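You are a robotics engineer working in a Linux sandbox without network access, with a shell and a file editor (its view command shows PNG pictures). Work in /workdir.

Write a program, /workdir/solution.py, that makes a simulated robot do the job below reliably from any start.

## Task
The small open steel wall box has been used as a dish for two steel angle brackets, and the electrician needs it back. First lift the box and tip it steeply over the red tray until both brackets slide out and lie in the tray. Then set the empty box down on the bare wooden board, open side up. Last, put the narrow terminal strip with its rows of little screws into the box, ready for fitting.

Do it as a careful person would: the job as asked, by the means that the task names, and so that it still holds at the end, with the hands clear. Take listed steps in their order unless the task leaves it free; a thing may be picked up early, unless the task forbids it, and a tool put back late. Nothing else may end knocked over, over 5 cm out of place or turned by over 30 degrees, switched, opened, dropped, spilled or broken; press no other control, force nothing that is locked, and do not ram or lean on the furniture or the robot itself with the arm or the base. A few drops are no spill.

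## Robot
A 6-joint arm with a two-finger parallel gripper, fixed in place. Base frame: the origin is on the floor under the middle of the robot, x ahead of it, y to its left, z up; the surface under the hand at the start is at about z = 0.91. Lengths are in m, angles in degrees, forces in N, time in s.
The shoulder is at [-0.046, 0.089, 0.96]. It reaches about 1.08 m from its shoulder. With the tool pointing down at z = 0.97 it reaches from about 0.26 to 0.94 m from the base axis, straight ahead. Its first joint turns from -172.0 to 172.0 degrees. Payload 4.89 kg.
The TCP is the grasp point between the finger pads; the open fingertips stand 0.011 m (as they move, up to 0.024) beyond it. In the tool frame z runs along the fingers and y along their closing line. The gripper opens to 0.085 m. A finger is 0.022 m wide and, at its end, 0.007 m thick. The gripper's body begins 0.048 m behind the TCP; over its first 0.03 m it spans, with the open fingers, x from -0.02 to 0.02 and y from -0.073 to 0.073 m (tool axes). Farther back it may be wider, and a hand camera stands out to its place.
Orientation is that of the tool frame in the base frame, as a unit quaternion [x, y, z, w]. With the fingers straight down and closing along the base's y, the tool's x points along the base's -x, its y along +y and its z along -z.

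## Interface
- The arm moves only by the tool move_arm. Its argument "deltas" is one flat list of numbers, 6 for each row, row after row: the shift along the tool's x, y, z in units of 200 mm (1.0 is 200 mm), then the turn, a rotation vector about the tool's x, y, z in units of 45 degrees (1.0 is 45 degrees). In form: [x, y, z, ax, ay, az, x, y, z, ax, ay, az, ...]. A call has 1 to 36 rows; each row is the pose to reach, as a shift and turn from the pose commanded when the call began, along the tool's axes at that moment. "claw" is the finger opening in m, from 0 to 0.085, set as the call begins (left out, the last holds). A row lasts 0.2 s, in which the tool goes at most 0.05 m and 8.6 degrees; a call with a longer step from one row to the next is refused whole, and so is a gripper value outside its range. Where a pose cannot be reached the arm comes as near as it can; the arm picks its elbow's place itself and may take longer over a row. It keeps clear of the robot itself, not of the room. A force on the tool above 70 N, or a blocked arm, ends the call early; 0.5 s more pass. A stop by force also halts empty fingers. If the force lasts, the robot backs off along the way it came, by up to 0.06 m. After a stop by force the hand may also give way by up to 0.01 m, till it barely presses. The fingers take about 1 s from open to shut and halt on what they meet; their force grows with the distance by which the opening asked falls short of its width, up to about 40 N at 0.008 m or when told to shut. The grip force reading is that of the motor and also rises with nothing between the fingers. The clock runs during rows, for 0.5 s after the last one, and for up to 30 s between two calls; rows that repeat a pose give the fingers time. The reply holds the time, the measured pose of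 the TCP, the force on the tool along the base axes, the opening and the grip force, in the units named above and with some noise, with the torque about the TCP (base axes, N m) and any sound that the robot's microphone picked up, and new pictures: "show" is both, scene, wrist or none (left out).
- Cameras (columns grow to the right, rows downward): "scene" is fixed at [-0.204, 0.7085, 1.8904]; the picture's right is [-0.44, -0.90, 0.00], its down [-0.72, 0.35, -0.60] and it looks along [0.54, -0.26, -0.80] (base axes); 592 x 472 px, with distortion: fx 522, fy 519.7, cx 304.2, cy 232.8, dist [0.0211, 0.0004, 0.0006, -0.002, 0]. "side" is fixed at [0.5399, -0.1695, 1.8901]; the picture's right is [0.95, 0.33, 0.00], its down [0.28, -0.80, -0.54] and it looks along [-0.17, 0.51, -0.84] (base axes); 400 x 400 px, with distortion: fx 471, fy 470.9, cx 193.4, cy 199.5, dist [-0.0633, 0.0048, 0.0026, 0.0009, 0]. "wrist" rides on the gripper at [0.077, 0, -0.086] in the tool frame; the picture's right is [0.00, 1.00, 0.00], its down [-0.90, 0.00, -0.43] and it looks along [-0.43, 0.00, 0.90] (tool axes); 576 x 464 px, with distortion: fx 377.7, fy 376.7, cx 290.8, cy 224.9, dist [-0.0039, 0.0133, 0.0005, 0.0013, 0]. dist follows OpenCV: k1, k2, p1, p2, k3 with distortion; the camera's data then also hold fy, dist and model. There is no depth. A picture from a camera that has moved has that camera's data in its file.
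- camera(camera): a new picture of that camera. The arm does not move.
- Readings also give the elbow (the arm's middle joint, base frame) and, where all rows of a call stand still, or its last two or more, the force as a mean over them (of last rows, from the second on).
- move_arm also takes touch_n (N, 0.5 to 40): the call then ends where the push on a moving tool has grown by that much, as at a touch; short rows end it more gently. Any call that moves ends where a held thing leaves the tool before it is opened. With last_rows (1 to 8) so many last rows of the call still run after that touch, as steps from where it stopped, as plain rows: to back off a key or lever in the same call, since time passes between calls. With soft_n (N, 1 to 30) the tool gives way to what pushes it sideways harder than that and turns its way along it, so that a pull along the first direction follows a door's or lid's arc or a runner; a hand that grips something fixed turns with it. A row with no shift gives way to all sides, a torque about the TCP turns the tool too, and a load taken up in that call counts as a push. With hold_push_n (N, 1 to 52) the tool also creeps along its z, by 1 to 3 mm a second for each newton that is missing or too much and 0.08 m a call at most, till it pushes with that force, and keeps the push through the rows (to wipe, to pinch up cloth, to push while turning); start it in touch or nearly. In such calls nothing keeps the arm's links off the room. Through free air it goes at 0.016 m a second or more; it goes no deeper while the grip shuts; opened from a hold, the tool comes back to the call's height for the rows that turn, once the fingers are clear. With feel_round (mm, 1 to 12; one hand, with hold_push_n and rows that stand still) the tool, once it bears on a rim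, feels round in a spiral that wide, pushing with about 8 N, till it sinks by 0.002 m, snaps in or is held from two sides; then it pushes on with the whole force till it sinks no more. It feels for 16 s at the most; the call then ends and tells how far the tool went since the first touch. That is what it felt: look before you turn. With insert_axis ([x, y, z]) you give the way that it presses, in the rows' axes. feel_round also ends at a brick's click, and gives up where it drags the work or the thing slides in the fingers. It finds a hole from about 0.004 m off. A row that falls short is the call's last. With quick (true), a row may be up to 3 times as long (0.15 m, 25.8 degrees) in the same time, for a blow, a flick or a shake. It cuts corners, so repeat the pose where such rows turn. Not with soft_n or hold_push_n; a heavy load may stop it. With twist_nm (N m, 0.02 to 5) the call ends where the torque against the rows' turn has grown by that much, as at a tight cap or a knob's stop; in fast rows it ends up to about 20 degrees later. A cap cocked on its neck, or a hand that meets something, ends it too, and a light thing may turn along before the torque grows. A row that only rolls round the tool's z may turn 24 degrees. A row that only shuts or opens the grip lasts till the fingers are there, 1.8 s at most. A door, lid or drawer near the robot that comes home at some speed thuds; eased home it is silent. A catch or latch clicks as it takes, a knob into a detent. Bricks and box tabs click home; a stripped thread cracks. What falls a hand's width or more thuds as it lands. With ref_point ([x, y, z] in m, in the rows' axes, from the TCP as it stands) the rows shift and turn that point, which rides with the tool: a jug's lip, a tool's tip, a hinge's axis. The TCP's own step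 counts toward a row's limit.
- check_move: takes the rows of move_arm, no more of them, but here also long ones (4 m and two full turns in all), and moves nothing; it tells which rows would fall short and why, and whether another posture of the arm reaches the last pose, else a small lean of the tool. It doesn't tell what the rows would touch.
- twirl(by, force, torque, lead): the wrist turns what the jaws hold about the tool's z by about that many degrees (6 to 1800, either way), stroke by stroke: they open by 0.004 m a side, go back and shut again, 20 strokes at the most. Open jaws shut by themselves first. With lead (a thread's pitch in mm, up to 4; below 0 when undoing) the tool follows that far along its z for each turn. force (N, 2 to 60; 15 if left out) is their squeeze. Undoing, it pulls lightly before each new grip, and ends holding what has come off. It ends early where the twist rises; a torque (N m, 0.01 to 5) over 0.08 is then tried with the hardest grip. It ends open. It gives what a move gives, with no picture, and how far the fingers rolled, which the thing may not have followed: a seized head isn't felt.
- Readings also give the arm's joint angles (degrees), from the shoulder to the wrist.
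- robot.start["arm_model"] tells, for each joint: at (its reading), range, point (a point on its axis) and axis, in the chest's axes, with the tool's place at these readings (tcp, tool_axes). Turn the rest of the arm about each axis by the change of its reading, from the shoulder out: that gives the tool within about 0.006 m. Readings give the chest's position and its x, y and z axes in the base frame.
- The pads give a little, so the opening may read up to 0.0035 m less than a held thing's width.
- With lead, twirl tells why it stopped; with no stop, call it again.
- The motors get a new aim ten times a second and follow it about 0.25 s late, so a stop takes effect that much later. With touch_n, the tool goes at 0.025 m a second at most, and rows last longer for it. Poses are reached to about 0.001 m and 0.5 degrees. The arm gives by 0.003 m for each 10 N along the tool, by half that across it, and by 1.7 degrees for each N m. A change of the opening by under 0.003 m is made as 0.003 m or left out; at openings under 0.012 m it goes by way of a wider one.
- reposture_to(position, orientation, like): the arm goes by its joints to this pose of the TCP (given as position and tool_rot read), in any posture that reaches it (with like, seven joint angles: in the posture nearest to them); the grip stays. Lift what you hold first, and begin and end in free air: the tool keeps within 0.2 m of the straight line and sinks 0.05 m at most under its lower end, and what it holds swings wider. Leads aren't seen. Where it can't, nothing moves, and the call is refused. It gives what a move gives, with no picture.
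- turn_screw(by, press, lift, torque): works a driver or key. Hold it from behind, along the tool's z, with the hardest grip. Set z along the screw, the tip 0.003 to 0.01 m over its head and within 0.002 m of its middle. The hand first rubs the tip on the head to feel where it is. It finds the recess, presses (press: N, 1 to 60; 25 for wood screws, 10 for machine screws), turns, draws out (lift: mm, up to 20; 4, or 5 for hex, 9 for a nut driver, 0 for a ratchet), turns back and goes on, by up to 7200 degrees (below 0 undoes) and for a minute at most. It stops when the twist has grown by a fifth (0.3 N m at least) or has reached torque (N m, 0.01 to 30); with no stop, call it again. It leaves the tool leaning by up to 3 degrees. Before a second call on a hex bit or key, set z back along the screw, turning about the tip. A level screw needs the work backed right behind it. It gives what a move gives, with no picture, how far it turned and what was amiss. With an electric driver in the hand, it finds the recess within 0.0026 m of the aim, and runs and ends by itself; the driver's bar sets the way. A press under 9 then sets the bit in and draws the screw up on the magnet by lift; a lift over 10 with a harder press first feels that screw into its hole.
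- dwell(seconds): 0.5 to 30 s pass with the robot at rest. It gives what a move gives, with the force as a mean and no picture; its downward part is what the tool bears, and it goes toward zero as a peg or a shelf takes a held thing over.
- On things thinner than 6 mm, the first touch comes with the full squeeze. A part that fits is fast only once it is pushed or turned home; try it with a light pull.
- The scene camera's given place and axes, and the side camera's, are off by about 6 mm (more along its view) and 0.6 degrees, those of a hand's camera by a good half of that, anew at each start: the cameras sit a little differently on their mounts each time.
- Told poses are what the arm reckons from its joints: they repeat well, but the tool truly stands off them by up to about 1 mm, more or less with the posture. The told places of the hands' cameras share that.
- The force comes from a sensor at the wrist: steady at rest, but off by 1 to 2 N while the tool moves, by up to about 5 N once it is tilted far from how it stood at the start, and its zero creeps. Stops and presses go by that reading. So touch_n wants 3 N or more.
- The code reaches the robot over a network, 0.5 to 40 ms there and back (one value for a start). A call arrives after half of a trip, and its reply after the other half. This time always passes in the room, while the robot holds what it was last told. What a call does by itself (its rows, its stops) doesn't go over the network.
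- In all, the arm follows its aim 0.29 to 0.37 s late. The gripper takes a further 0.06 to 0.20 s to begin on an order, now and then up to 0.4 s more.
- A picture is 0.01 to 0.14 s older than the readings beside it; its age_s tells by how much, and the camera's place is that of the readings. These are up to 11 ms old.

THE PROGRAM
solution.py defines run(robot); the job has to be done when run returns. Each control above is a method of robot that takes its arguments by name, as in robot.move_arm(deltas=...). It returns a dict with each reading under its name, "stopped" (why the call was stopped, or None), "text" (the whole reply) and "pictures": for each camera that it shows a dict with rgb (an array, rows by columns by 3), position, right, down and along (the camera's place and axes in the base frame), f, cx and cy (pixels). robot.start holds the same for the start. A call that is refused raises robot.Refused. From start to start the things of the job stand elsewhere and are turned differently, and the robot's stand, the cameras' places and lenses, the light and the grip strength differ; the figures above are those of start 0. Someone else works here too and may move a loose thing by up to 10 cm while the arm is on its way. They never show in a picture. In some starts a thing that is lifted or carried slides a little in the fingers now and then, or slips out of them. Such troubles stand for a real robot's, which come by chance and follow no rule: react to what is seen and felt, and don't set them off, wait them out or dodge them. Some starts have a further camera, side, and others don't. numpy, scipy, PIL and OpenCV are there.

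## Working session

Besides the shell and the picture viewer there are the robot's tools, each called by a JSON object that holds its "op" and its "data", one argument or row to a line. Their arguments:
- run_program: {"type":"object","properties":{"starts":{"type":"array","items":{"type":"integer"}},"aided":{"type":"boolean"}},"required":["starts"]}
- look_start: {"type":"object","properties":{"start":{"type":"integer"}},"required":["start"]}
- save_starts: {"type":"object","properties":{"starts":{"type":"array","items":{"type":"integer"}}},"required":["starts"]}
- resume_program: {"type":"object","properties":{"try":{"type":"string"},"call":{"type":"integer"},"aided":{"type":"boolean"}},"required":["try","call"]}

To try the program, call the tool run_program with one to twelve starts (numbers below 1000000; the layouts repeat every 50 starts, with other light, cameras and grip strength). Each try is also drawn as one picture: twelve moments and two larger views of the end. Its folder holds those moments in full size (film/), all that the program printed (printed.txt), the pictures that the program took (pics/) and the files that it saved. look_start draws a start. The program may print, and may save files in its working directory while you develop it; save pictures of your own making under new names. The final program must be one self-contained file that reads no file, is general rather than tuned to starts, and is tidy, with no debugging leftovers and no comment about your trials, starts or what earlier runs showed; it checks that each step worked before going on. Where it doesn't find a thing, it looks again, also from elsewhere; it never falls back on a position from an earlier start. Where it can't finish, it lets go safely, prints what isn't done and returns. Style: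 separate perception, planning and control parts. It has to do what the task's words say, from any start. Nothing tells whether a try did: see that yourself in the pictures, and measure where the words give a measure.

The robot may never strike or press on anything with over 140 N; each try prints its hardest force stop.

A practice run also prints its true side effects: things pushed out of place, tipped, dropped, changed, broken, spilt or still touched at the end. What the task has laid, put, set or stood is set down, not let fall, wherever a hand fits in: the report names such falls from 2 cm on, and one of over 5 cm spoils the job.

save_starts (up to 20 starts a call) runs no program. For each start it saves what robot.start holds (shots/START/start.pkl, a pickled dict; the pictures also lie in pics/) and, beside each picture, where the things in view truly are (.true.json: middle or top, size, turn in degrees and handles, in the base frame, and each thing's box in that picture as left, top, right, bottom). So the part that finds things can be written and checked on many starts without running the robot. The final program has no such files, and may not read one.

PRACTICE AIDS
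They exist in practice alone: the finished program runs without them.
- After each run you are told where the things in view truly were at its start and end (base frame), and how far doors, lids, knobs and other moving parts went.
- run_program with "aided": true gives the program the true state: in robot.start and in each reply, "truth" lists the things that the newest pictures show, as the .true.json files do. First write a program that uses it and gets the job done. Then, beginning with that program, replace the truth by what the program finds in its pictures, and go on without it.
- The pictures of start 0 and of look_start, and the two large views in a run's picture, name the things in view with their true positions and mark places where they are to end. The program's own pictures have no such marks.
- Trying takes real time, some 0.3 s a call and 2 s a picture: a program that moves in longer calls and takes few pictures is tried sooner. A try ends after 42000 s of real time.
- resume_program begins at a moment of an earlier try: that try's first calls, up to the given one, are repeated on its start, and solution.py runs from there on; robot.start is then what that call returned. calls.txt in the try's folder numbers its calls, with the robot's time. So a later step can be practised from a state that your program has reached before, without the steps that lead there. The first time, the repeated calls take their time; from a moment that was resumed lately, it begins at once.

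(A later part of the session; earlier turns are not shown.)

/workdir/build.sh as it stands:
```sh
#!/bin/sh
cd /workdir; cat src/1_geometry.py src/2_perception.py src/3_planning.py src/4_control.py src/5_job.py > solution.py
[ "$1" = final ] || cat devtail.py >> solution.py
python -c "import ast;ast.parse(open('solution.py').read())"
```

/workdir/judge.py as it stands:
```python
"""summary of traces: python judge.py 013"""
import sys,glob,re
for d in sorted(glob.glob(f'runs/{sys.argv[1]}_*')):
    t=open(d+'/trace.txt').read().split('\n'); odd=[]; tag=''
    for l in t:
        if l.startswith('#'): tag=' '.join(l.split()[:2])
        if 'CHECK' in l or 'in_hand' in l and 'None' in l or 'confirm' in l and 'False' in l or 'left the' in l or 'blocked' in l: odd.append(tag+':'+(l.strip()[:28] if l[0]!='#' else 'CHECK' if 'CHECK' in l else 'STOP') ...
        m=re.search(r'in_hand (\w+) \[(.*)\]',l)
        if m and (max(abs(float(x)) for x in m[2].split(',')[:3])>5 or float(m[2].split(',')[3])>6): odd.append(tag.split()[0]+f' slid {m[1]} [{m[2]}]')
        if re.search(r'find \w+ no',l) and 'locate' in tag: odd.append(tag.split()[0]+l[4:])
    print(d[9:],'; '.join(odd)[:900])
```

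{"op": "run_program", "data": {
  "starts": [243,263,215,216,217,218,219,220,221,222,223,224]
}}

```text
start 243: the program ran to its end; ended at 224 s after 113 calls; force stops 0; side effects: none; picture: runs/038_start243/film.png
truly, at the start (base frame, m): double back box middle [0.494, 0.609, 0.926], turned 45.0 degrees; odds tray middle [0.311, 0.711, 0.94], turned 127.0 degrees; angle bracket middle [0.472, 0.588, 0.934], turned 45.0 degrees; angle bracket middle [0.515, 0.631, 0.934], turned 45.0 degrees; bare skirting sample middle [0.89, 0.632, 0.919], turned -17.0 degrees; terminal strip middle [0.535, 0.425, 0.918], turned -110.0 degrees
truly, at the end (base frame, m): double back box middle [0.883, 0.628, 0.944], turned -1.0 degrees; odds tray middle [0.31, 0.708, 0.94], turned 127.0 degrees; angle bracket middle [0.315, 0.606, 0.934], turned -77.0 degrees; angle bracket middle [0.33, 0.634, 0.936], turned 36.0 degrees; bare skirting sample middle [0.89, 0.632, 0.919], turned -17.0 degrees; terminal strip middle [0.877, 0.627, 0.94], turned -178.0 degrees
truly, parts that move: far top drawer slides from 0 (shut) to 420 (open) mm: 0 at the start, 0 to 0 on the way, 0 at the end; far middle drawer slides from 0 (shut) to 420 (open) mm: 0 at the start, 0 to 0 on the way, 0 at the end

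start 263: the program ran to its end; ended at 170 s after 92 calls; force stops 0; side effects: none; picture: runs/038_start263/film.png
truly, at the start (base frame, m): double back box middle [0.474, 0.629, 0.926], turned 45.0 degrees; odds tray middle [0.339, 0.726, 0.94], turned 55.0 degrees; angle bracket middle [0.453, 0.607, 0.934], turned 45.0 degrees; angle bracket middle [0.496, 0.65, 0.934], turned 45.0 degrees; bare skirting sample middle [0.695, 0.848, 0.919], turned 92.0 degrees; terminal strip middle [0.735, 0.5, 0.918], turned -115.0 degrees
truly, at the end (base frame, m): double back box middle [0.695, 0.85, 0.944], turned 83.0 degrees; odds tray middle [0.336, 0.727, 0.94], turned 54.0 degrees; angle bracket middle [0.283, 0.668, 0.934], turned 19.0 degrees; angle bracket middle [0.325, 0.768, 0.915], turned 58.0 degrees; bare skirting sample middle [0.695, 0.848, 0.919], turned 92.0 degrees; terminal strip middle [0.693, 0.844, 0.94], turned -96.0 degrees
truly, parts that move: far top drawer slides from 0 (shut) to 420 (open) mm: 0 at the start, 0 to 0 on the way, 0 at the end; far middle drawer slides from 0 (shut) to 420 (open) mm: 0 at the start, 0 to 0 on the way, 0 at the end; oven mode dial turns from 0 (shut) to 270 (open) degrees: 0 at the start, 0 to 0 on the way, 0 at the end

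start 215: the program ran to its end; ended at 146 s after 84 calls; force stops 0; side effects: none; picture: runs/038_start215/film.png
truly, at the start (base frame, m): double back box middle [0.547, 0.485, 0.926], turned 45.0 degrees; odds tray middle [0.345, 0.783, 0.94], turned 2.0 degrees; angle bracket middle [0.526, 0.464, 0.934], turned 45.0 degrees; angle bracket middle [0.569, 0.506, 0.934], turned 45.0 degrees; bare skirting sample middle [0.81, 0.695, 0.919], turned 72.0 degrees; terminal strip middle [0.603, 0.423, 0.918], turned -124.0 degrees
truly, at the end (base frame, m): double back box middle [0.809, 0.694, 0.944], turned 73.0 degrees; odds tray middle [0.345, 0.783, 0.94], turned 3.0 degrees; angle bracket middle [0.246, 0.716, 0.934], turned 176.0 degrees; angle bracket middle [0.323, 0.778, 0.915], turned 82.0 degrees; bare skirting sample middle [0.81, 0.695, 0.919], turned 72.0 degrees; terminal strip middle [0.809, 0.694, 0.94], turned -108.0 degrees

start 216: the program ran to its end; ended at 177 s after 89 calls; force stops 0; side effects: none; picture: runs/038_start216/film.png
truly, at the start (base frame, m): double back box middle [0.472, 0.49, 0.926], turned 45.0 degrees; odds tray middle [0.279, 0.649, 0.94], turned 178.0 degrees; angle bracket middle [0.451, 0.469, 0.934], turned 45.0 degrees; angle bracket middle [0.493, 0.511, 0.934], turned 45.0 degrees; bare skirting sample middle [0.883, 0.635, 0.919], turned -57.0 degrees; terminal strip middle [0.709, 0.553, 0.918], turned -49.0 degrees
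truly, at the end (base frame, m): double back box middle [0.868, 0.625, 0.944], turned 88.0 degrees; odds tray middle [0.279, 0.649, 0.94], turned 178.0 degrees; angle bracket middle [0.191, 0.641, 0.934], turned -87.0 degrees; angle bracket middle [0.273, 0.653, 0.915], turned 60.0 degrees; bare skirting sample middle [0.883, 0.635, 0.919], turned -57.0 degrees; terminal strip middle [0.869, 0.627, 0.94], turned 84.0 degrees
truly, parts that move: far top drawer slides from 0 (shut) to 420 (open) mm: 0 at the start, 0 to 0 on the way, 0 at the end; far middle drawer slides from 0 (shut) to 420 (open) mm: 0 at the start, 0 to 0 on the way, 0 at the end
Setback while trying to tip the brackets into the tray: the box slipped out of the fingers.

start 217: the program ran to its end; ended at 141 s after 75 calls; force stops 0; side effects: none; picture: runs/038_start217/film.png
truly, at the start (base frame, m): double back box middle [0.53, 0.26, 0.926], turned 0.0 degrees; odds tray middle [0.644, 0.472, 0.94], turned 175.0 degrees; angle bracket middle [0.5, 0.26, 0.934], turned 0.0 degrees; angle bracket middle [0.56, 0.26, 0.934], turned 0.0 degrees; bare skirting sample middle [0.908, 0.305, 0.919], turned -19.0 degrees; terminal strip middle [0.602, 0.069, 0.918], turned 96.0 degrees
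truly, at the end (base frame, m): double back box middle [0.906, 0.304, 0.944], turned -19.0 degrees; odds tray middle [0.644, 0.472, 0.94], turned 175.0 degrees; angle bracket middle [0.56, 0.466, 0.915], turned -25.0 degrees; angle bracket middle [0.655, 0.504, 0.915], turned 31.0 degrees; bare skirting sample middle [0.908, 0.305, 0.919], turned -19.0 degrees; terminal strip middle [0.906, 0.304, 0.94], turned 161.0 degrees; far top drawer middle [0.637, 0.284, 0.759], slid to 0.0 (shut 0.0, open 0.42); tin of flux middle [0.67, 0.07, 0.932], turned 0.0 degrees
truly, parts that move: far top drawer slides from 0 (shut) to 420 (open) mm: 0 at the start, 0 to 0 on the way, 0 at the end; far middle drawer slides from 0 (shut) to 420 (open) mm: 0 at the start, 0 to 0 on the way, 0 at the end; oven mode dial turns from 0 (shut) to 270 (open) degrees: 0 at the start, 0 to 0 on the way, 0 at the end

start 218: the program ran to its end; ended at 171 s after 88 calls; force stops 0; side effects: none; picture: runs/038_start218/film.png
truly, at the start (base frame, m): double back box middle [0.496, -0.253, 0.926], turned -45.0 degrees; odds tray middle [0.742, -0.265, 0.94], turned -53.0 degrees; angle bracket middle [0.475, -0.232, 0.934], turned -45.0 degrees; angle bracket middle [0.518, -0.274, 0.934], turned -45.0 degrees; bare skirting sample middle [0.654, -0.541, 0.919], turned 149.0 degrees; terminal strip middle [0.404, -0.565, 0.918], turned -132.0 degrees
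truly, at the end (base frame, m): double back box middle [0.656, -0.541, 0.944], turned -31.0 degrees; odds tray middle [0.741, -0.265, 0.94], turned -53.0 degrees; angle bracket middle [0.691, -0.264, 0.934], turned -18.0 degrees; angle bracket middle [0.72, -0.206, 0.915], turned -8.0 degrees; bare skirting sample middle [0.654, -0.541, 0.919], turned 149.0 degrees; terminal strip middle [0.657, -0.542, 0.94], turned -31.0 degrees; tin of flux middle [0.461, -0.486, 0.932], turned -45.0 degrees; far top drawer middle [0.509, -0.391, 0.759], slid to 0.0 (shut 0.0, open 0.42)
truly, parts that move: far top drawer slides from 0 (shut) to 420 (open) mm: 0 at the start, 0 to 0 on the way, 0 at the end; far middle drawer slides from 0 (shut) to 420 (open) mm: 0 at the start, 0 to 0 on the way, 0 at the end; oven mode dial turns from 0 (shut) to 270 (open) degrees: 0 at the start, 0 to 0 on the way, 0 at the end

start 219: the program ran to its end; ended at 162 s after 82 calls; force stops 0; side effects: none; picture: runs/038_start219/film.png
truly, at the start (base frame, m): double back box middle [0.435, 0.597, 0.926], turned 45.0 degrees; odds tray middle [0.398, 0.892, 0.94], turned -27.0 degrees; angle bracket middle [0.414, 0.576, 0.934], turned 45.0 degrees; angle bracket middle [0.456, 0.619, 0.934], turned 45.0 degrees; bare skirting sample middle [0.813, 0.642, 0.919], turned -126.0 degrees; terminal strip middle [0.55, 0.517, 0.918], turned -47.0 degrees
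truly, at the end (base frame, m): double back box middle [0.812, 0.642, 0.944], turned 56.0 degrees; odds tray middle [0.398, 0.891, 0.94], turned -27.0 degrees; angle bracket middle [0.321, 0.889, 0.934], turned -58.0 degrees; angle bracket middle [0.331, 0.906, 0.934], turned -17.0 degrees; bare skirting sample middle [0.813, 0.642, 0.919], turned -126.0 degrees; terminal strip middle [0.812, 0.643, 0.94], turned -125.0 degrees; far top drawer middle [0.497, 0.686, 0.759], slid to 0.0 (shut 0.0, open 0.42); tin of flux middle [0.668, 0.562, 0.932], turned 45.0 degrees
truly, parts that move: far top drawer slides from 0 (shut) to 420 (open) mm: 0 at the start, 0 to 0 on the way, 0 at the end; far middle drawer slides from 0 (shut) to 420 (open) mm: 0 at the start, 0 to 0 on the way, 0 at the end; oven mode dial turns from 0 (shut) to 270 (open) degrees: 0 at the start, 0 to 0 on the way, 0 at the end
Only one bracket can be made out in the tray: the other lies on it, or else it has missed the tray.

start 220: the program ran to its end; ended at 141 s after 76 calls; force stops 0; side effects: none; picture: runs/038_start220/film.png
truly, at the start (base frame, m): double back box middle [0.518, -0.232, 0.926], turned -45.0 degrees; odds tray middle [0.716, -0.091, 0.94], turned 82.0 degrees; angle bracket middle [0.496, -0.211, 0.934], turned -45.0 degrees; angle bracket middle [0.539, -0.253, 0.934], turned -45.0 degrees; bare skirting sample middle [0.733, -0.509, 0.919], turned -101.0 degrees; terminal strip middle [0.389, -0.252, 0.918], turned 104.0 degrees; tin of flux middle [0.482, -0.465, 0.932], turned -45.0 degrees
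truly, at the end (base frame, m): double back box middle [0.726, -0.502, 0.944], turned -83.0 degrees; odds tray middle [0.716, -0.091, 0.94], turned 82.0 degrees; angle bracket middle [0.69, -0.048, 0.915], turned -63.0 degrees; angle bracket middle [0.706, -0.088, 0.934], turned -6.0 degrees; bare skirting sample middle [0.733, -0.509, 0.919], turned -101.0 degrees; terminal strip middle [0.726, -0.501, 0.94], turned 97.0 degrees
truly, parts that move: far top drawer slides from 0 (shut) to 420 (open) mm: 0 at the start, 0 to 0 on the way, 0 at the end; far middle drawer slides from 0 (shut) to 420 (open) mm: 0 at the start, 0 to 0 on the way, 0 at the end; oven mode dial turns from 0 (shut) to 270 (open) degrees: 0 at the start, 0 to 0 on the way, 0 at the end

start 221: the program ran to its end; ended at 192 s after 102 calls; force stops 0; side effects: none; picture: runs/038_start221/film.png
truly, at the start (base frame, m): double back box middle [0.458, 0.501, 0.926], turned 45.0 degrees; odds tray middle [0.337, 0.778, 0.94], turned -17.0 degrees; angle bracket middle [0.437, 0.479, 0.934], turned 45.0 degrees; angle bracket middle [0.48, 0.522, 0.934], turned 45.0 degrees; bare skirting sample middle [0.829, 0.599, 0.919], turned -100.0 degrees; terminal strip middle [0.593, 0.327, 0.918], turned 80.0 degrees
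truly, at the end (base frame, m): double back box middle [0.829, 0.6, 0.944], turned 80.0 degrees; odds tray middle [0.337, 0.777, 0.94], turned -17.0 degrees; angle bracket middle [0.285, 0.746, 0.915], turned 37.0 degrees; angle bracket middle [0.318, 0.783, 0.915], turned 33.0 degrees; bare skirting sample middle [0.829, 0.599, 0.919], turned -100.0 degrees; terminal strip middle [0.829, 0.6, 0.94], turned 79.0 degrees; far top drawer middle [0.533, 0.651, 0.759], slid to 0.0 (shut 0.0, open 0.42)
truly, parts that move: far top drawer slides from 0 (shut) to 420 (open) mm: 0 at the start, 0 to 0 on the way, 0 at the end; far middle drawer slides from 0 (shut) to 420 (open) mm: 0 at the start, 0 to 0 on the way, 0 at the end
Setback while trying to lay the strip in the box: the strip slipped out of the fingers.
Setback while trying to lay the strip in the box: the strip slipped out of the fingers.

start 222: the program ran to its end; ended at 137 s after 74 calls; force stops 0; side effects: none; picture: runs/038_start222/film.png
truly, at the start (base frame, m): double back box middle [0.556, 0.598, 0.926], turned 45.0 degrees; odds tray middle [0.371, 0.766, 0.94], turned -174.0 degrees; angle bracket middle [0.535, 0.577, 0.934], turned 45.0 degrees; angle bracket middle [0.577, 0.619, 0.934], turned 45.0 degrees; bare skirting sample middle [0.737, 0.762, 0.919], turned -39.0 degrees; terminal strip middle [0.646, 0.335, 0.918], turned -3.0 degrees
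truly, at the end (base frame, m): double back box middle [0.724, 0.746, 0.944], turned 106.0 degrees; odds tray middle [0.37, 0.766, 0.94], turned -174.0 degrees; angle bracket middle [0.311, 0.73, 0.934], turned -71.0 degrees; angle bracket middle [0.379, 0.756, 0.915], turned 64.0 degrees; bare skirting sample middle [0.737, 0.762, 0.919], turned -39.0 degrees; terminal strip middle [0.722, 0.744, 0.94], turned -77.0 degrees

start 223: the program ran to its end; ended at 185 s after 102 calls; force stops 0; side effects: none; picture: runs/038_start223/film.png
truly, at the start (base frame, m): double back box middle [0.451, 0.581, 0.926], turned 45.0 degrees; odds tray middle [0.366, 0.761, 0.94], turned 50.0 degrees; angle bracket middle [0.43, 0.56, 0.934], turned 45.0 degrees; angle bracket middle [0.472, 0.602, 0.934], turned 45.0 degrees; bare skirting sample middle [0.69, 0.773, 0.919], turned -141.0 degrees; terminal strip middle [0.714, 0.457, 0.918], turned -175.0 degrees
truly, at the end (base frame, m): double back box middle [0.689, 0.773, 0.944], turned 32.0 degrees; odds tray middle [0.366, 0.761, 0.94], turned 50.0 degrees; angle bracket middle [0.345, 0.654, 0.915], turned 65.0 degrees; angle bracket middle [0.367, 0.685, 0.934], turned 39.0 degrees; bare skirting sample middle [0.69, 0.773, 0.919], turned -141.0 degrees; terminal strip middle [0.689, 0.774, 0.94], turned -148.0 degrees
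truly, parts that move: far middle drawer slides from 0 (shut) to 420 (open) mm: 0 at the start, 0 to 0 on the way, 0 at the end
Setback while trying to tip the brackets into the tray: the box slipped out of the fingers.
Setback while trying to lay the strip in the box: the strip slipped out of the fingers.

start 224: the program ran to its end; ended at 142 s after 75 calls; force stops 0; side effects: none; picture: runs/038_start224/film.png
truly, at the start (base frame, m): double back box middle [0.527, 0.569, 0.926], turned 45.0 degrees; odds tray middle [0.435, 0.866, 0.94], turned -1.0 degrees; angle bracket middle [0.506, 0.548, 0.934], turned 45.0 degrees; angle bracket middle [0.548, 0.59, 0.934], turned 45.0 degrees; bare skirting sample middle [0.64, 0.671, 0.919], turned -34.0 degrees; terminal strip middle [0.6, 0.511, 0.918], turned -136.0 degrees
truly, at the end (base frame, m): double back box middle [0.64, 0.671, 0.944], turned -35.0 degrees; odds tray middle [0.435, 0.863, 0.94], turned -2.0 degrees; angle bracket middle [0.413, 0.835, 0.915], turned 7.0 degrees; angle bracket middle [0.464, 0.836, 0.915], turned -172.0 degrees; bare skirting sample middle [0.64, 0.671, 0.919], turned -34.0 degrees; terminal strip middle [0.64, 0.672, 0.94], turned -34.0 degrees; far top drawer middle [0.533, 0.651, 0.759], slid to 0.0 (shut 0.0, open 0.42)
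truly, parts that move: far top drawer slides from 0 (shut) to 420 (open) mm: 0 at the start, 0 to 0 on the way, 0 at the end; far middle drawer slides from 0 (shut) to 420 (open) mm: 0 at the start, 0 to 0 on the way, 0 at the end; oven mode dial turns from 0 (shut) to 270 (open) degrees: 0 at the start, 0 to 0 on the way, 0 at the end; corner socket right switch turns from -7 (shut) to 7 (open) degrees: -7 at the start, -7 to -7 on the way, -7 at the end; corner socket left switch turns from -7 (shut) to 7 (open) degrees: -7 at the start, -7 to -7 on the way, -7 at the end
```

```bash
cd /workdir && python judge.py 038 | sed 's/#[0-9]* stand_box\/put\/carry:confirm board False;\?//g' | cut -c1-260; ./build.sh final; rm -rf src_w7; cp -r src src_w7; cp solution.py final_candidate2.py; python - <<'EOF'
import cv2,glob,numpy as np
F=sorted(glob.glob('/workdir/runs/038_start219/pics/*wrist.png'))
cv2.imwrite('/workdir/v/a.jpg',cv2.resize(np.hstack([cv2.imread(f) for f in (F[-4],F[-2])]),None,fx=.7,fy=.7))
EOF
```

```text
start215 #37 slid box [-4.5, 0.6, -9.9, 9.4]; #47 slid box [5.6, 1.3, -5.9, 2.6]; 
start216 #25 empty_box/take_box/pick/close_on:STOP; #51 slid box [12.3, -0.8, -3.2, 1.0]; 
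start217 
start218  #60 lay_strip/pick/close_on/is_in_reach:in_hand strip None
start219 
start220 
start221  #66 lay_strip/put/carry/go:STOP; #77 lay_strip/pick/close_on:STOP
start222 #41 slid box [-2.7, 0.7, -7.1, 7.9];  
start223 #23 slid box [0.7, 0.6, -2.4, 6.6]; #25 empty_box/take_box/pick/close_on:STOP;  #75 lay_strip/pick/close_on:STOP; #89 slid strip [0.6, -0.1, -8.2, 5.0]; #92 slid strip [-0.0, 0.1, 5.6, 5.8]
start224 
start243 #37 slid box [-8.7, -3.3, -8.4, 13.4];  #83 lay_strip/pick:confirm strip False
start263 #29 slid box [-8.0, 2.1, -7.2, 10.2]; 
```

View /workdir/v/a.jpg

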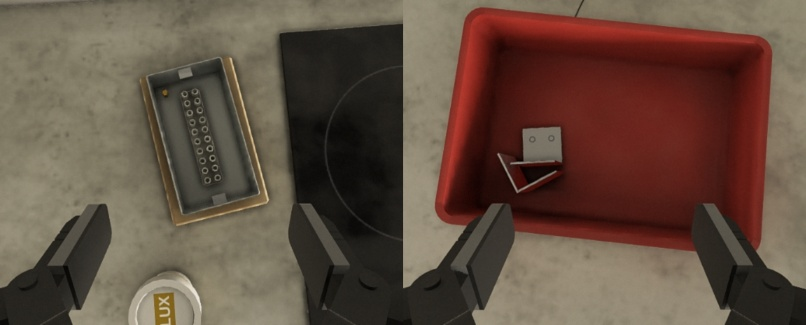

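{"op": "run_program", "data": {
  "starts": [225,226,227,228,229,230,231,232,233,234,235,236]
}}

```text
start 225: the program ran to its end; ended at 166 s after 85 calls; force stops 0; side effects: none; picture: runs/039_start225/film.png
truly, at the start (base frame, m): double back box middle [0.545, 0.487, 0.926], turned 45.0 degrees; odds tray middle [0.384, 0.72, 0.94], turned 17.0 degrees; angle bracket middle [0.524, 0.466, 0.934], turned 45.0 degrees; angle bracket middle [0.566, 0.508, 0.934], turned 45.0 degrees; bare skirting sample middle [0.693, 0.802, 0.919], turned -85.0 degrees; terminal strip middle [0.666, 0.41, 0.918], turned -54.0 degrees
truly, at the end (base frame, m): double back box middle [0.693, 0.8, 0.944], turned 96.0 degrees; odds tray middle [0.384, 0.72, 0.94], turned 17.0 degrees; angle bracket middle [0.303, 0.662, 0.934], turned -77.0 degrees; angle bracket middle [0.375, 0.694, 0.915], turned 37.0 degrees; bare skirting sample middle [0.693, 0.802, 0.919], turned -85.0 degrees; terminal strip middle [0.693, 0.8, 0.94], turned 96.0 degrees; far top drawer middle [0.533, 0.651, 0.759], slid to 0.0 (shut 0.0, open 0.42)
truly, parts that move: far top drawer slides from 0 (shut) to 420 (open) mm: 0 at the start, 0 to 0 on the way, 0 at the end; oven mode dial turns from 0 (shut) to 270 (open) degrees: 0 at the start, 0 to 0 on the way, 0 at the end; far middle drawer slides from 0 (shut) to 420 (open) mm: 0 at the start, 0 to 0 on the way, 0 at the end

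start 226: the program ran to its end; ended at 129 s after 71 calls; force stops 0; side effects: none; picture: runs/039_start226/film.png
truly, at the start (base frame, m): double back box middle [0.443, 0.486, 0.926], turned 45.0 degrees; odds tray middle [0.343, 0.797, 0.94], turned -65.0 degrees; angle bracket middle [0.422, 0.465, 0.934], turned 45.0 degrees; angle bracket middle [0.465, 0.507, 0.934], turned 45.0 degrees; bare skirting sample middle [0.778, 0.737, 0.919], turned -48.0 degrees; terminal strip middle [0.614, 0.332, 0.918], turned -86.0 degrees
truly, at the end (base frame, m): double back box middle [0.765, 0.722, 0.944], turned 100.0 degrees; odds tray middle [0.343, 0.795, 0.94], turned -65.0 degrees; angle bracket middle [0.323, 0.7, 0.934], turned 49.0 degrees; angle bracket middle [0.351, 0.73, 0.935], turned -12.0 degrees; bare skirting sample middle [0.778, 0.737, 0.919], turned -48.0 degrees; terminal strip middle [0.764, 0.721, 0.94], turned -83.0 degrees; far top drawer middle [0.533, 0.651, 0.759], slid to 0.0 (shut 0.0, open 0.42)
truly, parts that move: far top drawer slides from 0 (shut) to 420 (open) mm: 0 at the start, 0 to 0 on the way, 0 at the end; oven mode dial turns from 0 (shut) to 270 (open) degrees: 0 at the start, 0 to 0 on the way, 0 at the end; far middle drawer slides from 0 (shut) to 420 (open) mm: 0 at the start, 0 to 0 on the way, 0 at the end

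start 227: the program ran to its end; ended at 140 s after 75 calls; force stops 0; side effects: none; picture: runs/039_start227/film.png
truly, at the start (base frame, m): double back box middle [0.39, 0.643, 0.926], turned 45.0 degrees; odds tray middle [0.306, 0.859, 0.94], turned 69.0 degrees; angle bracket middle [0.369, 0.621, 0.934], turned 45.0 degrees; angle bracket middle [0.411, 0.664, 0.934], turned 45.0 degrees; bare skirting sample middle [0.755, 0.679, 0.919], turned 31.0 degrees; terminal strip middle [0.287, 0.598, 0.918], turned 121.0 degrees
truly, at the end (base frame, m): double back box middle [0.756, 0.68, 0.944], turned 26.0 degrees; odds tray middle [0.306, 0.858, 0.94], turned 69.0 degrees; angle bracket middle [0.265, 0.78, 0.934], turned -24.0 degrees; angle bracket middle [0.256, 0.834, 0.934], turned 98.0 degrees; bare skirting sample middle [0.755, 0.679, 0.919], turned 31.0 degrees; terminal strip middle [0.756, 0.679, 0.94], turned -154.0 degrees; far top drawer middle [0.497, 0.686, 0.759], slid to 0.0 (shut 0.0, open 0.42)
truly, parts that move: far top drawer slides from 0 (shut) to 420 (open) mm: 0 at the start, 0 to 0 on the way, 0 at the end; far middle drawer slides from 0 (shut) to 420 (open) mm: 0 at the start, 0 to 0 on the way, 0 at the end; oven mode dial turns from 0 (shut) to 270 (open) degrees: 0 at the start, 0 to 0 on the way, 0 at the end

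start 228: the program ran to its end; ended at 146 s after 78 calls; force stops 0; side effects: none; picture: runs/039_start228/film.png
truly, at the start (base frame, m): double back box middle [0.278, -0.401, 0.926], turned -45.0 degrees; odds tray middle [0.459, -0.24, 0.94], turned -35.0 degrees; angle bracket middle [0.257, -0.38, 0.934], turned -45.0 degrees; angle bracket middle [0.299, -0.422, 0.934], turned -45.0 degrees; bare skirting sample middle [0.624, -0.582, 0.919], turned 25.0 degrees; terminal strip middle [0.173, -0.559, 0.918], turned 1.0 degrees
truly, at the end (base frame, m): double back box middle [0.614, -0.572, 0.944], turned 4.0 degrees; odds tray middle [0.458, -0.238, 0.94], turned -35.0 degrees; angle bracket middle [0.382, -0.21, 0.934], turned 79.0 degrees; angle bracket middle [0.414, -0.268, 0.934], turned -159.0 degrees; bare skirting sample middle [0.624, -0.582, 0.919], turned 25.0 degrees; terminal strip middle [0.612, -0.572, 0.94], turned 4.0 degrees; far top drawer middle [0.439, -0.391, 0.759], slid to 0.0 (shut 0.0, open 0.42)
truly, parts that move: far top drawer slides from 0 (shut) to 420 (open) mm: 0 at the start, 0 to 0 on the way, 0 at the end; far middle drawer slides from 0 (shut) to 420 (open) mm: 0 at the start, 0 to 0 on the way, 0 at the end

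start 229: the program ran to its end; ended at 178 s after 121 calls; force stops 0; side effects: none; picture: runs/039_start229/film.png
truly, at the start (base frame, m): double back box middle [0.542, 0.491, 0.926], turned 45.0 degrees; odds tray middle [0.515, 0.73, 0.94], turned 55.0 degrees; angle bracket middle [0.52, 0.47, 0.934], turned 45.0 degrees; angle bracket middle [0.563, 0.512, 0.934], turned 45.0 degrees; bare skirting sample middle [0.668, 0.611, 0.919], turned -139.0 degrees; terminal strip middle [0.644, 0.392, 0.918], turned -128.0 degrees
truly, at the end (base frame, m): double back box middle [0.666, 0.608, 0.944], turned 43.0 degrees; odds tray middle [0.515, 0.73, 0.94], turned 55.0 degrees; angle bracket middle [0.476, 0.667, 0.934], turned -42.0 degrees; angle bracket middle [0.501, 0.664, 0.934], turned 167.0 degrees; bare skirting sample middle [0.668, 0.611, 0.919], turned -139.0 degrees; terminal strip middle [0.667, 0.607, 0.94], turned -137.0 degrees; far top drawer middle [0.533, 0.651, 0.759], slid to 0.0 (shut 0.0, open 0.42); tin of flux middle [0.775, 0.455, 0.932], turned 45.0 degrees
truly, parts that move: oven mode dial turns from 0 (shut) to 270 (open) degrees: 0 at the start, 0 to 0 on the way, 0 at the end; far top drawer slides from 0 (shut) to 420 (open) mm: 0 at the start, 0 to 0 on the way, 0 at the end; far middle drawer slides from 0 (shut) to 420 (open) mm: 0 at the start, 0 to 0 on the way, 0 at the end
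Setback while trying to tip the brackets into the tray: the box slipped out of the fingers.
Setback while trying to tip the brackets into the tray: the box slipped out of the fingers.
Setback while trying to tip the brackets into the tray: the box slipped out of the fingers.

start 230: the program ran to its end; ended at 150 s after 78 calls; force stops 0; side effects: none; picture: runs/039_start230/film.png
truly, at the start (base frame, m): double back box middle [0.641, -0.02, 0.926], turned 0.0 degrees; odds tray middle [0.765, 0.281, 0.94], turned -149.0 degrees; angle bracket middle [0.611, -0.02, 0.934], turned 0.0 degrees; angle bracket middle [0.671, -0.02, 0.934], turned 0.0 degrees; bare skirting sample middle [0.961, -0.113, 0.919], turned 79.0 degrees; terminal strip middle [0.612, -0.196, 0.918], turned 65.0 degrees
truly, at the end (base frame, m): double back box middle [0.948, -0.11, 0.944], turned -81.0 degrees; odds tray middle [0.765, 0.281, 0.94], turned -149.0 degrees; angle bracket middle [0.679, 0.264, 0.934], turned -122.0 degrees; angle bracket middle [0.734, 0.238, 0.934], turned 1.0 degrees; bare skirting sample middle [0.961, -0.113, 0.919], turned 79.0 degrees; terminal strip middle [0.948, -0.11, 0.94], turned 99.0 degrees

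start 231: the program ran to its end; ended at 153 s after 73 calls; force stops 0; side effects: none; picture: runs/039_start231/film.png
truly, at the start (base frame, m): double back box middle [0.41, 0.694, 0.926], turned 45.0 degrees; odds tray middle [0.311, 0.892, 0.94], turned 135.0 degrees; angle bracket middle [0.388, 0.672, 0.934], turned 45.0 degrees; angle bracket middle [0.431, 0.715, 0.934], turned 45.0 degrees; bare skirting sample middle [0.6, 0.771, 0.919], turned 46.0 degrees; terminal strip middle [0.578, 0.425, 0.918], turned -172.0 degrees
truly, at the end (base frame, m): double back box middle [0.599, 0.77, 0.944], turned 57.0 degrees; odds tray middle [0.31, 0.891, 0.94], turned 135.0 degrees; angle bracket middle [0.236, 0.923, 0.934], turned -99.0 degrees; angle bracket middle [0.304, 0.913, 0.915], turned 12.0 degrees; bare skirting sample middle [0.6, 0.771, 0.919], turned 46.0 degrees; terminal strip middle [0.598, 0.77, 0.94], turned 57.0 degrees; tin of flux middle [0.643, 0.658, 0.932], turned 45.0 degrees
truly, parts that move: far top drawer slides from 0 (shut) to 420 (open) mm: 0 at the start, 0 to 0 on the way, 0 at the end; far middle drawer slides from 0 (shut) to 420 (open) mm: 0 at the start, 0 to 0 on the way, 0 at the end; oven mode dial turns from 0 (shut) to 270 (open) degrees: 0 at the start, 0 to 0 on the way, 0 at the end

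start 232: the program ran to its end; ended at 135 s after 74 calls; force stops 0; side effects: none; picture: runs/039_start232/film.png
truly, at the start (base frame, m): double back box middle [0.371, 0.484, 0.926], turned 45.0 degrees; odds tray middle [0.331, 0.885, 0.94], turned 70.0 degrees; angle bracket middle [0.349, 0.462, 0.934], turned 45.0 degrees; angle bracket middle [0.392, 0.505, 0.934], turned 45.0 degrees; bare skirting sample middle [0.734, 0.68, 0.919], turned -81.0 degrees; terminal strip middle [0.492, 0.539, 0.918], turned 143.0 degrees
truly, at the end (base frame, m): double back box middle [0.733, 0.676, 0.944], turned 86.0 degrees; odds tray middle [0.331, 0.885, 0.94], turned 70.0 degrees; angle bracket middle [0.333, 0.792, 0.934], turned -159.0 degrees; angle bracket middle [0.326, 0.869, 0.915], turned 70.0 degrees; bare skirting sample middle [0.734, 0.68, 0.919], turned -81.0 degrees; terminal strip middle [0.733, 0.676, 0.94], turned 86.0 degrees; far top drawer middle [0.462, 0.651, 0.759], slid to 0.0 (shut 0.0, open 0.42)
truly, parts that move: far top drawer slides from 0 (shut) to 420 (open) mm: 0 at the start, 0 to 0 on the way, 0 at the end; oven mode dial turns from 0 (shut) to 270 (open) degrees: 0 at the start, 0 to 0 on the way, 0 at the end; far middle drawer slides from 0 (shut) to 420 (open) mm: 0 at the start, 0 to 0 on the way, 0 at the end

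start 233: the program ran to its end; ended at 141 s after 86 calls; force stops 0; side effects: none; picture: runs/039_start233/film.png
truly, at the start (base frame, m): double back box middle [0.535, 0.507, 0.926], turned 45.0 degrees; odds tray middle [0.371, 0.768, 0.94], turned 99.0 degrees; angle bracket middle [0.514, 0.486, 0.934], turned 45.0 degrees; angle bracket middle [0.557, 0.528, 0.934], turned 45.0 degrees; bare skirting sample middle [0.788, 0.66, 0.919], turned -66.0 degrees; terminal strip middle [0.629, 0.496, 0.918], turned 40.0 degrees
truly, at the end (base frame, m): double back box middle [0.779, 0.652, 0.944], turned 96.0 degrees; odds tray middle [0.371, 0.768, 0.94], turned 99.0 degrees; angle bracket middle [0.384, 0.668, 0.934], turned -11.0 degrees; angle bracket middle [0.377, 0.703, 0.935], turned -16.0 degrees; bare skirting sample middle [0.788, 0.66, 0.919], turned -66.0 degrees; terminal strip middle [0.777, 0.653, 0.94], turned 95.0 degrees
truly, parts that move: far top drawer slides from 0 (shut) to 420 (open) mm: 0 at the start, 0 to 0 on the way, 0 at the end; far middle drawer slides from 0 (shut) to 420 (open) mm: 0 at the start, 0 to 0 on the way, 0 at the end; oven mode dial turns from 0 (shut) to 270 (open) degrees: 0 at the start, 0 to 0 on the way, 0 at the end; corner socket right switch turns from -7 (shut) to 7 (open) degrees: -7 at the start, -7 to -7 on the way, -7 at the end; corner socket left switch turns from -7 (shut) to 7 (open) degrees: -7 at the start, -7 to -7 on the way, -7 at the end
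Only one bracket can be made out in the tray: the other lies on it, or else it has missed the tray.

start 234: the program ran to its end; ended at 136 s after 83 calls; force stops 0; side effects: none; picture: runs/039_start234/film.png
truly, at the start (base frame, m): double back box middle [0.538, 0.65, 0.926], turned 45.0 degrees; odds tray middle [0.362, 0.773, 0.94], turned 59.0 degrees; angle bracket middle [0.516, 0.629, 0.934], turned 45.0 degrees; angle bracket middle [0.559, 0.672, 0.934], turned 45.0 degrees; bare skirting sample middle [0.592, 0.873, 0.919], turned -42.0 degrees; terminal strip middle [0.61, 0.568, 0.918], turned 38.0 degrees
truly, at the end (base frame, m): double back box middle [0.583, 0.861, 0.944], turned 112.0 degrees; odds tray middle [0.362, 0.773, 0.94], turned 59.0 degrees; angle bracket middle [0.351, 0.681, 0.934], turned -136.0 degrees; angle bracket middle [0.36, 0.795, 0.934], turned 94.0 degrees; bare skirting sample middle [0.592, 0.873, 0.919], turned -42.0 degrees; terminal strip middle [0.584, 0.858, 0.94], turned 108.0 degrees; far top drawer middle [0.462, 0.651, 0.759], slid to 0.0 (shut 0.0, open 0.42)
truly, parts that move: far top drawer slides from 0 (shut) to 420 (open) mm: 0 at the start, 0 to 0 on the way, 0 at the end; far middle drawer slides from 0 (shut) to 420 (open) mm: 0 at the start, 0 to 0 on the way, 0 at the end; oven mode dial turns from 0 (shut) to 270 (open) degrees: 0 at the start, 0 to 0 on the way, 0 at the end

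start 235: the program ran to its end; ended at 152 s after 87 calls; force stops 0; side effects: none; picture: runs/039_start235/film.png
truly, at the start (base frame, m): double back box middle [0.468, 0.581, 0.926], turned 45.0 degrees; odds tray middle [0.299, 0.842, 0.94], turned 48.0 degrees; angle bracket middle [0.447, 0.56, 0.934], turned 45.0 degrees; angle bracket middle [0.489, 0.602, 0.934], turned 45.0 degrees; bare skirting sample middle [0.596, 0.843, 0.919], turned 64.0 degrees; terminal strip middle [0.605, 0.367, 0.918], turned 37.0 degrees
truly, at the end (base frame, m): double back box middle [0.596, 0.844, 0.944], turned 65.0 degrees; odds tray middle [0.3, 0.841, 0.94], turned 48.0 degrees; angle bracket middle [0.297, 0.774, 0.934], turned 63.0 degrees; angle bracket middle [0.26, 0.807, 0.934], turned -5.0 degrees; bare skirting sample middle [0.596, 0.843, 0.919], turned 64.0 degrees; terminal strip middle [0.595, 0.841, 0.94], turned 65.0 degrees; far top drawer middle [0.533, 0.721, 0.759], slid to 0.0 (shut 0.0, open 0.42)
truly, parts that move: far top drawer slides from 0 (shut) to 420 (open) mm: 0 at the start, 0 to 0 on the way, 0 at the end; far middle drawer slides from 0 (shut) to 420 (open) mm: 0 at the start, 0 to 0 on the way, 0 at the end; oven mode dial turns from 0 (shut) to 270 (open) degrees: 0 at the start, 0 to 0 on the way, 0 at the end
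Setback while trying to lay the strip in the box: the strip slipped out of the fingers.

start 236: the program ran to its end; ended at 136 s after 72 calls; force stops 0; side effects: none; picture: runs/039_start236/film.png
truly, at the start (base frame, m): double back box middle [0.613, 0.38, 0.926], turned 0.0 degrees; odds tray middle [0.623, 0.563, 0.94], turned 165.0 degrees; angle bracket middle [0.583, 0.38, 0.934], turned 0.0 degrees; angle bracket middle [0.643, 0.38, 0.934], turned 0.0 degrees; bare skirting sample middle [0.867, 0.332, 0.919], turned -69.0 degrees; terminal strip middle [0.491, 0.233, 0.918], turned -36.0 degrees
truly, at the end (base frame, m): double back box middle [0.857, 0.33, 0.944], turned -47.0 degrees; odds tray middle [0.623, 0.563, 0.94], turned 165.0 degrees; angle bracket middle [0.525, 0.539, 0.934], turned 132.0 degrees; angle bracket middle [0.603, 0.55, 0.934], turned 29.0 degrees; bare skirting sample middle [0.867, 0.332, 0.919], turned -69.0 degrees; terminal strip middle [0.858, 0.329, 0.94], turned -47.0 degrees; far top drawer middle [0.587, 0.434, 0.759], slid to 0.0 (shut 0.0, open 0.42); tin of flux middle [0.753, 0.19, 0.932], turned 0.0 degrees
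truly, parts that move: far top drawer slides from 0 (shut) to 420 (open) mm: 0 at the start, 0 to 0 on the way, 0 at the end; far middle drawer slides from 0 (shut) to 420 (open) mm: 0 at the start, 0 to 0 on the way, 0 at the end; oven mode dial turns from 0 (shut) to 270 (open) degrees: 0 at the start, 0 to 0 on the way, 0 at the end
```

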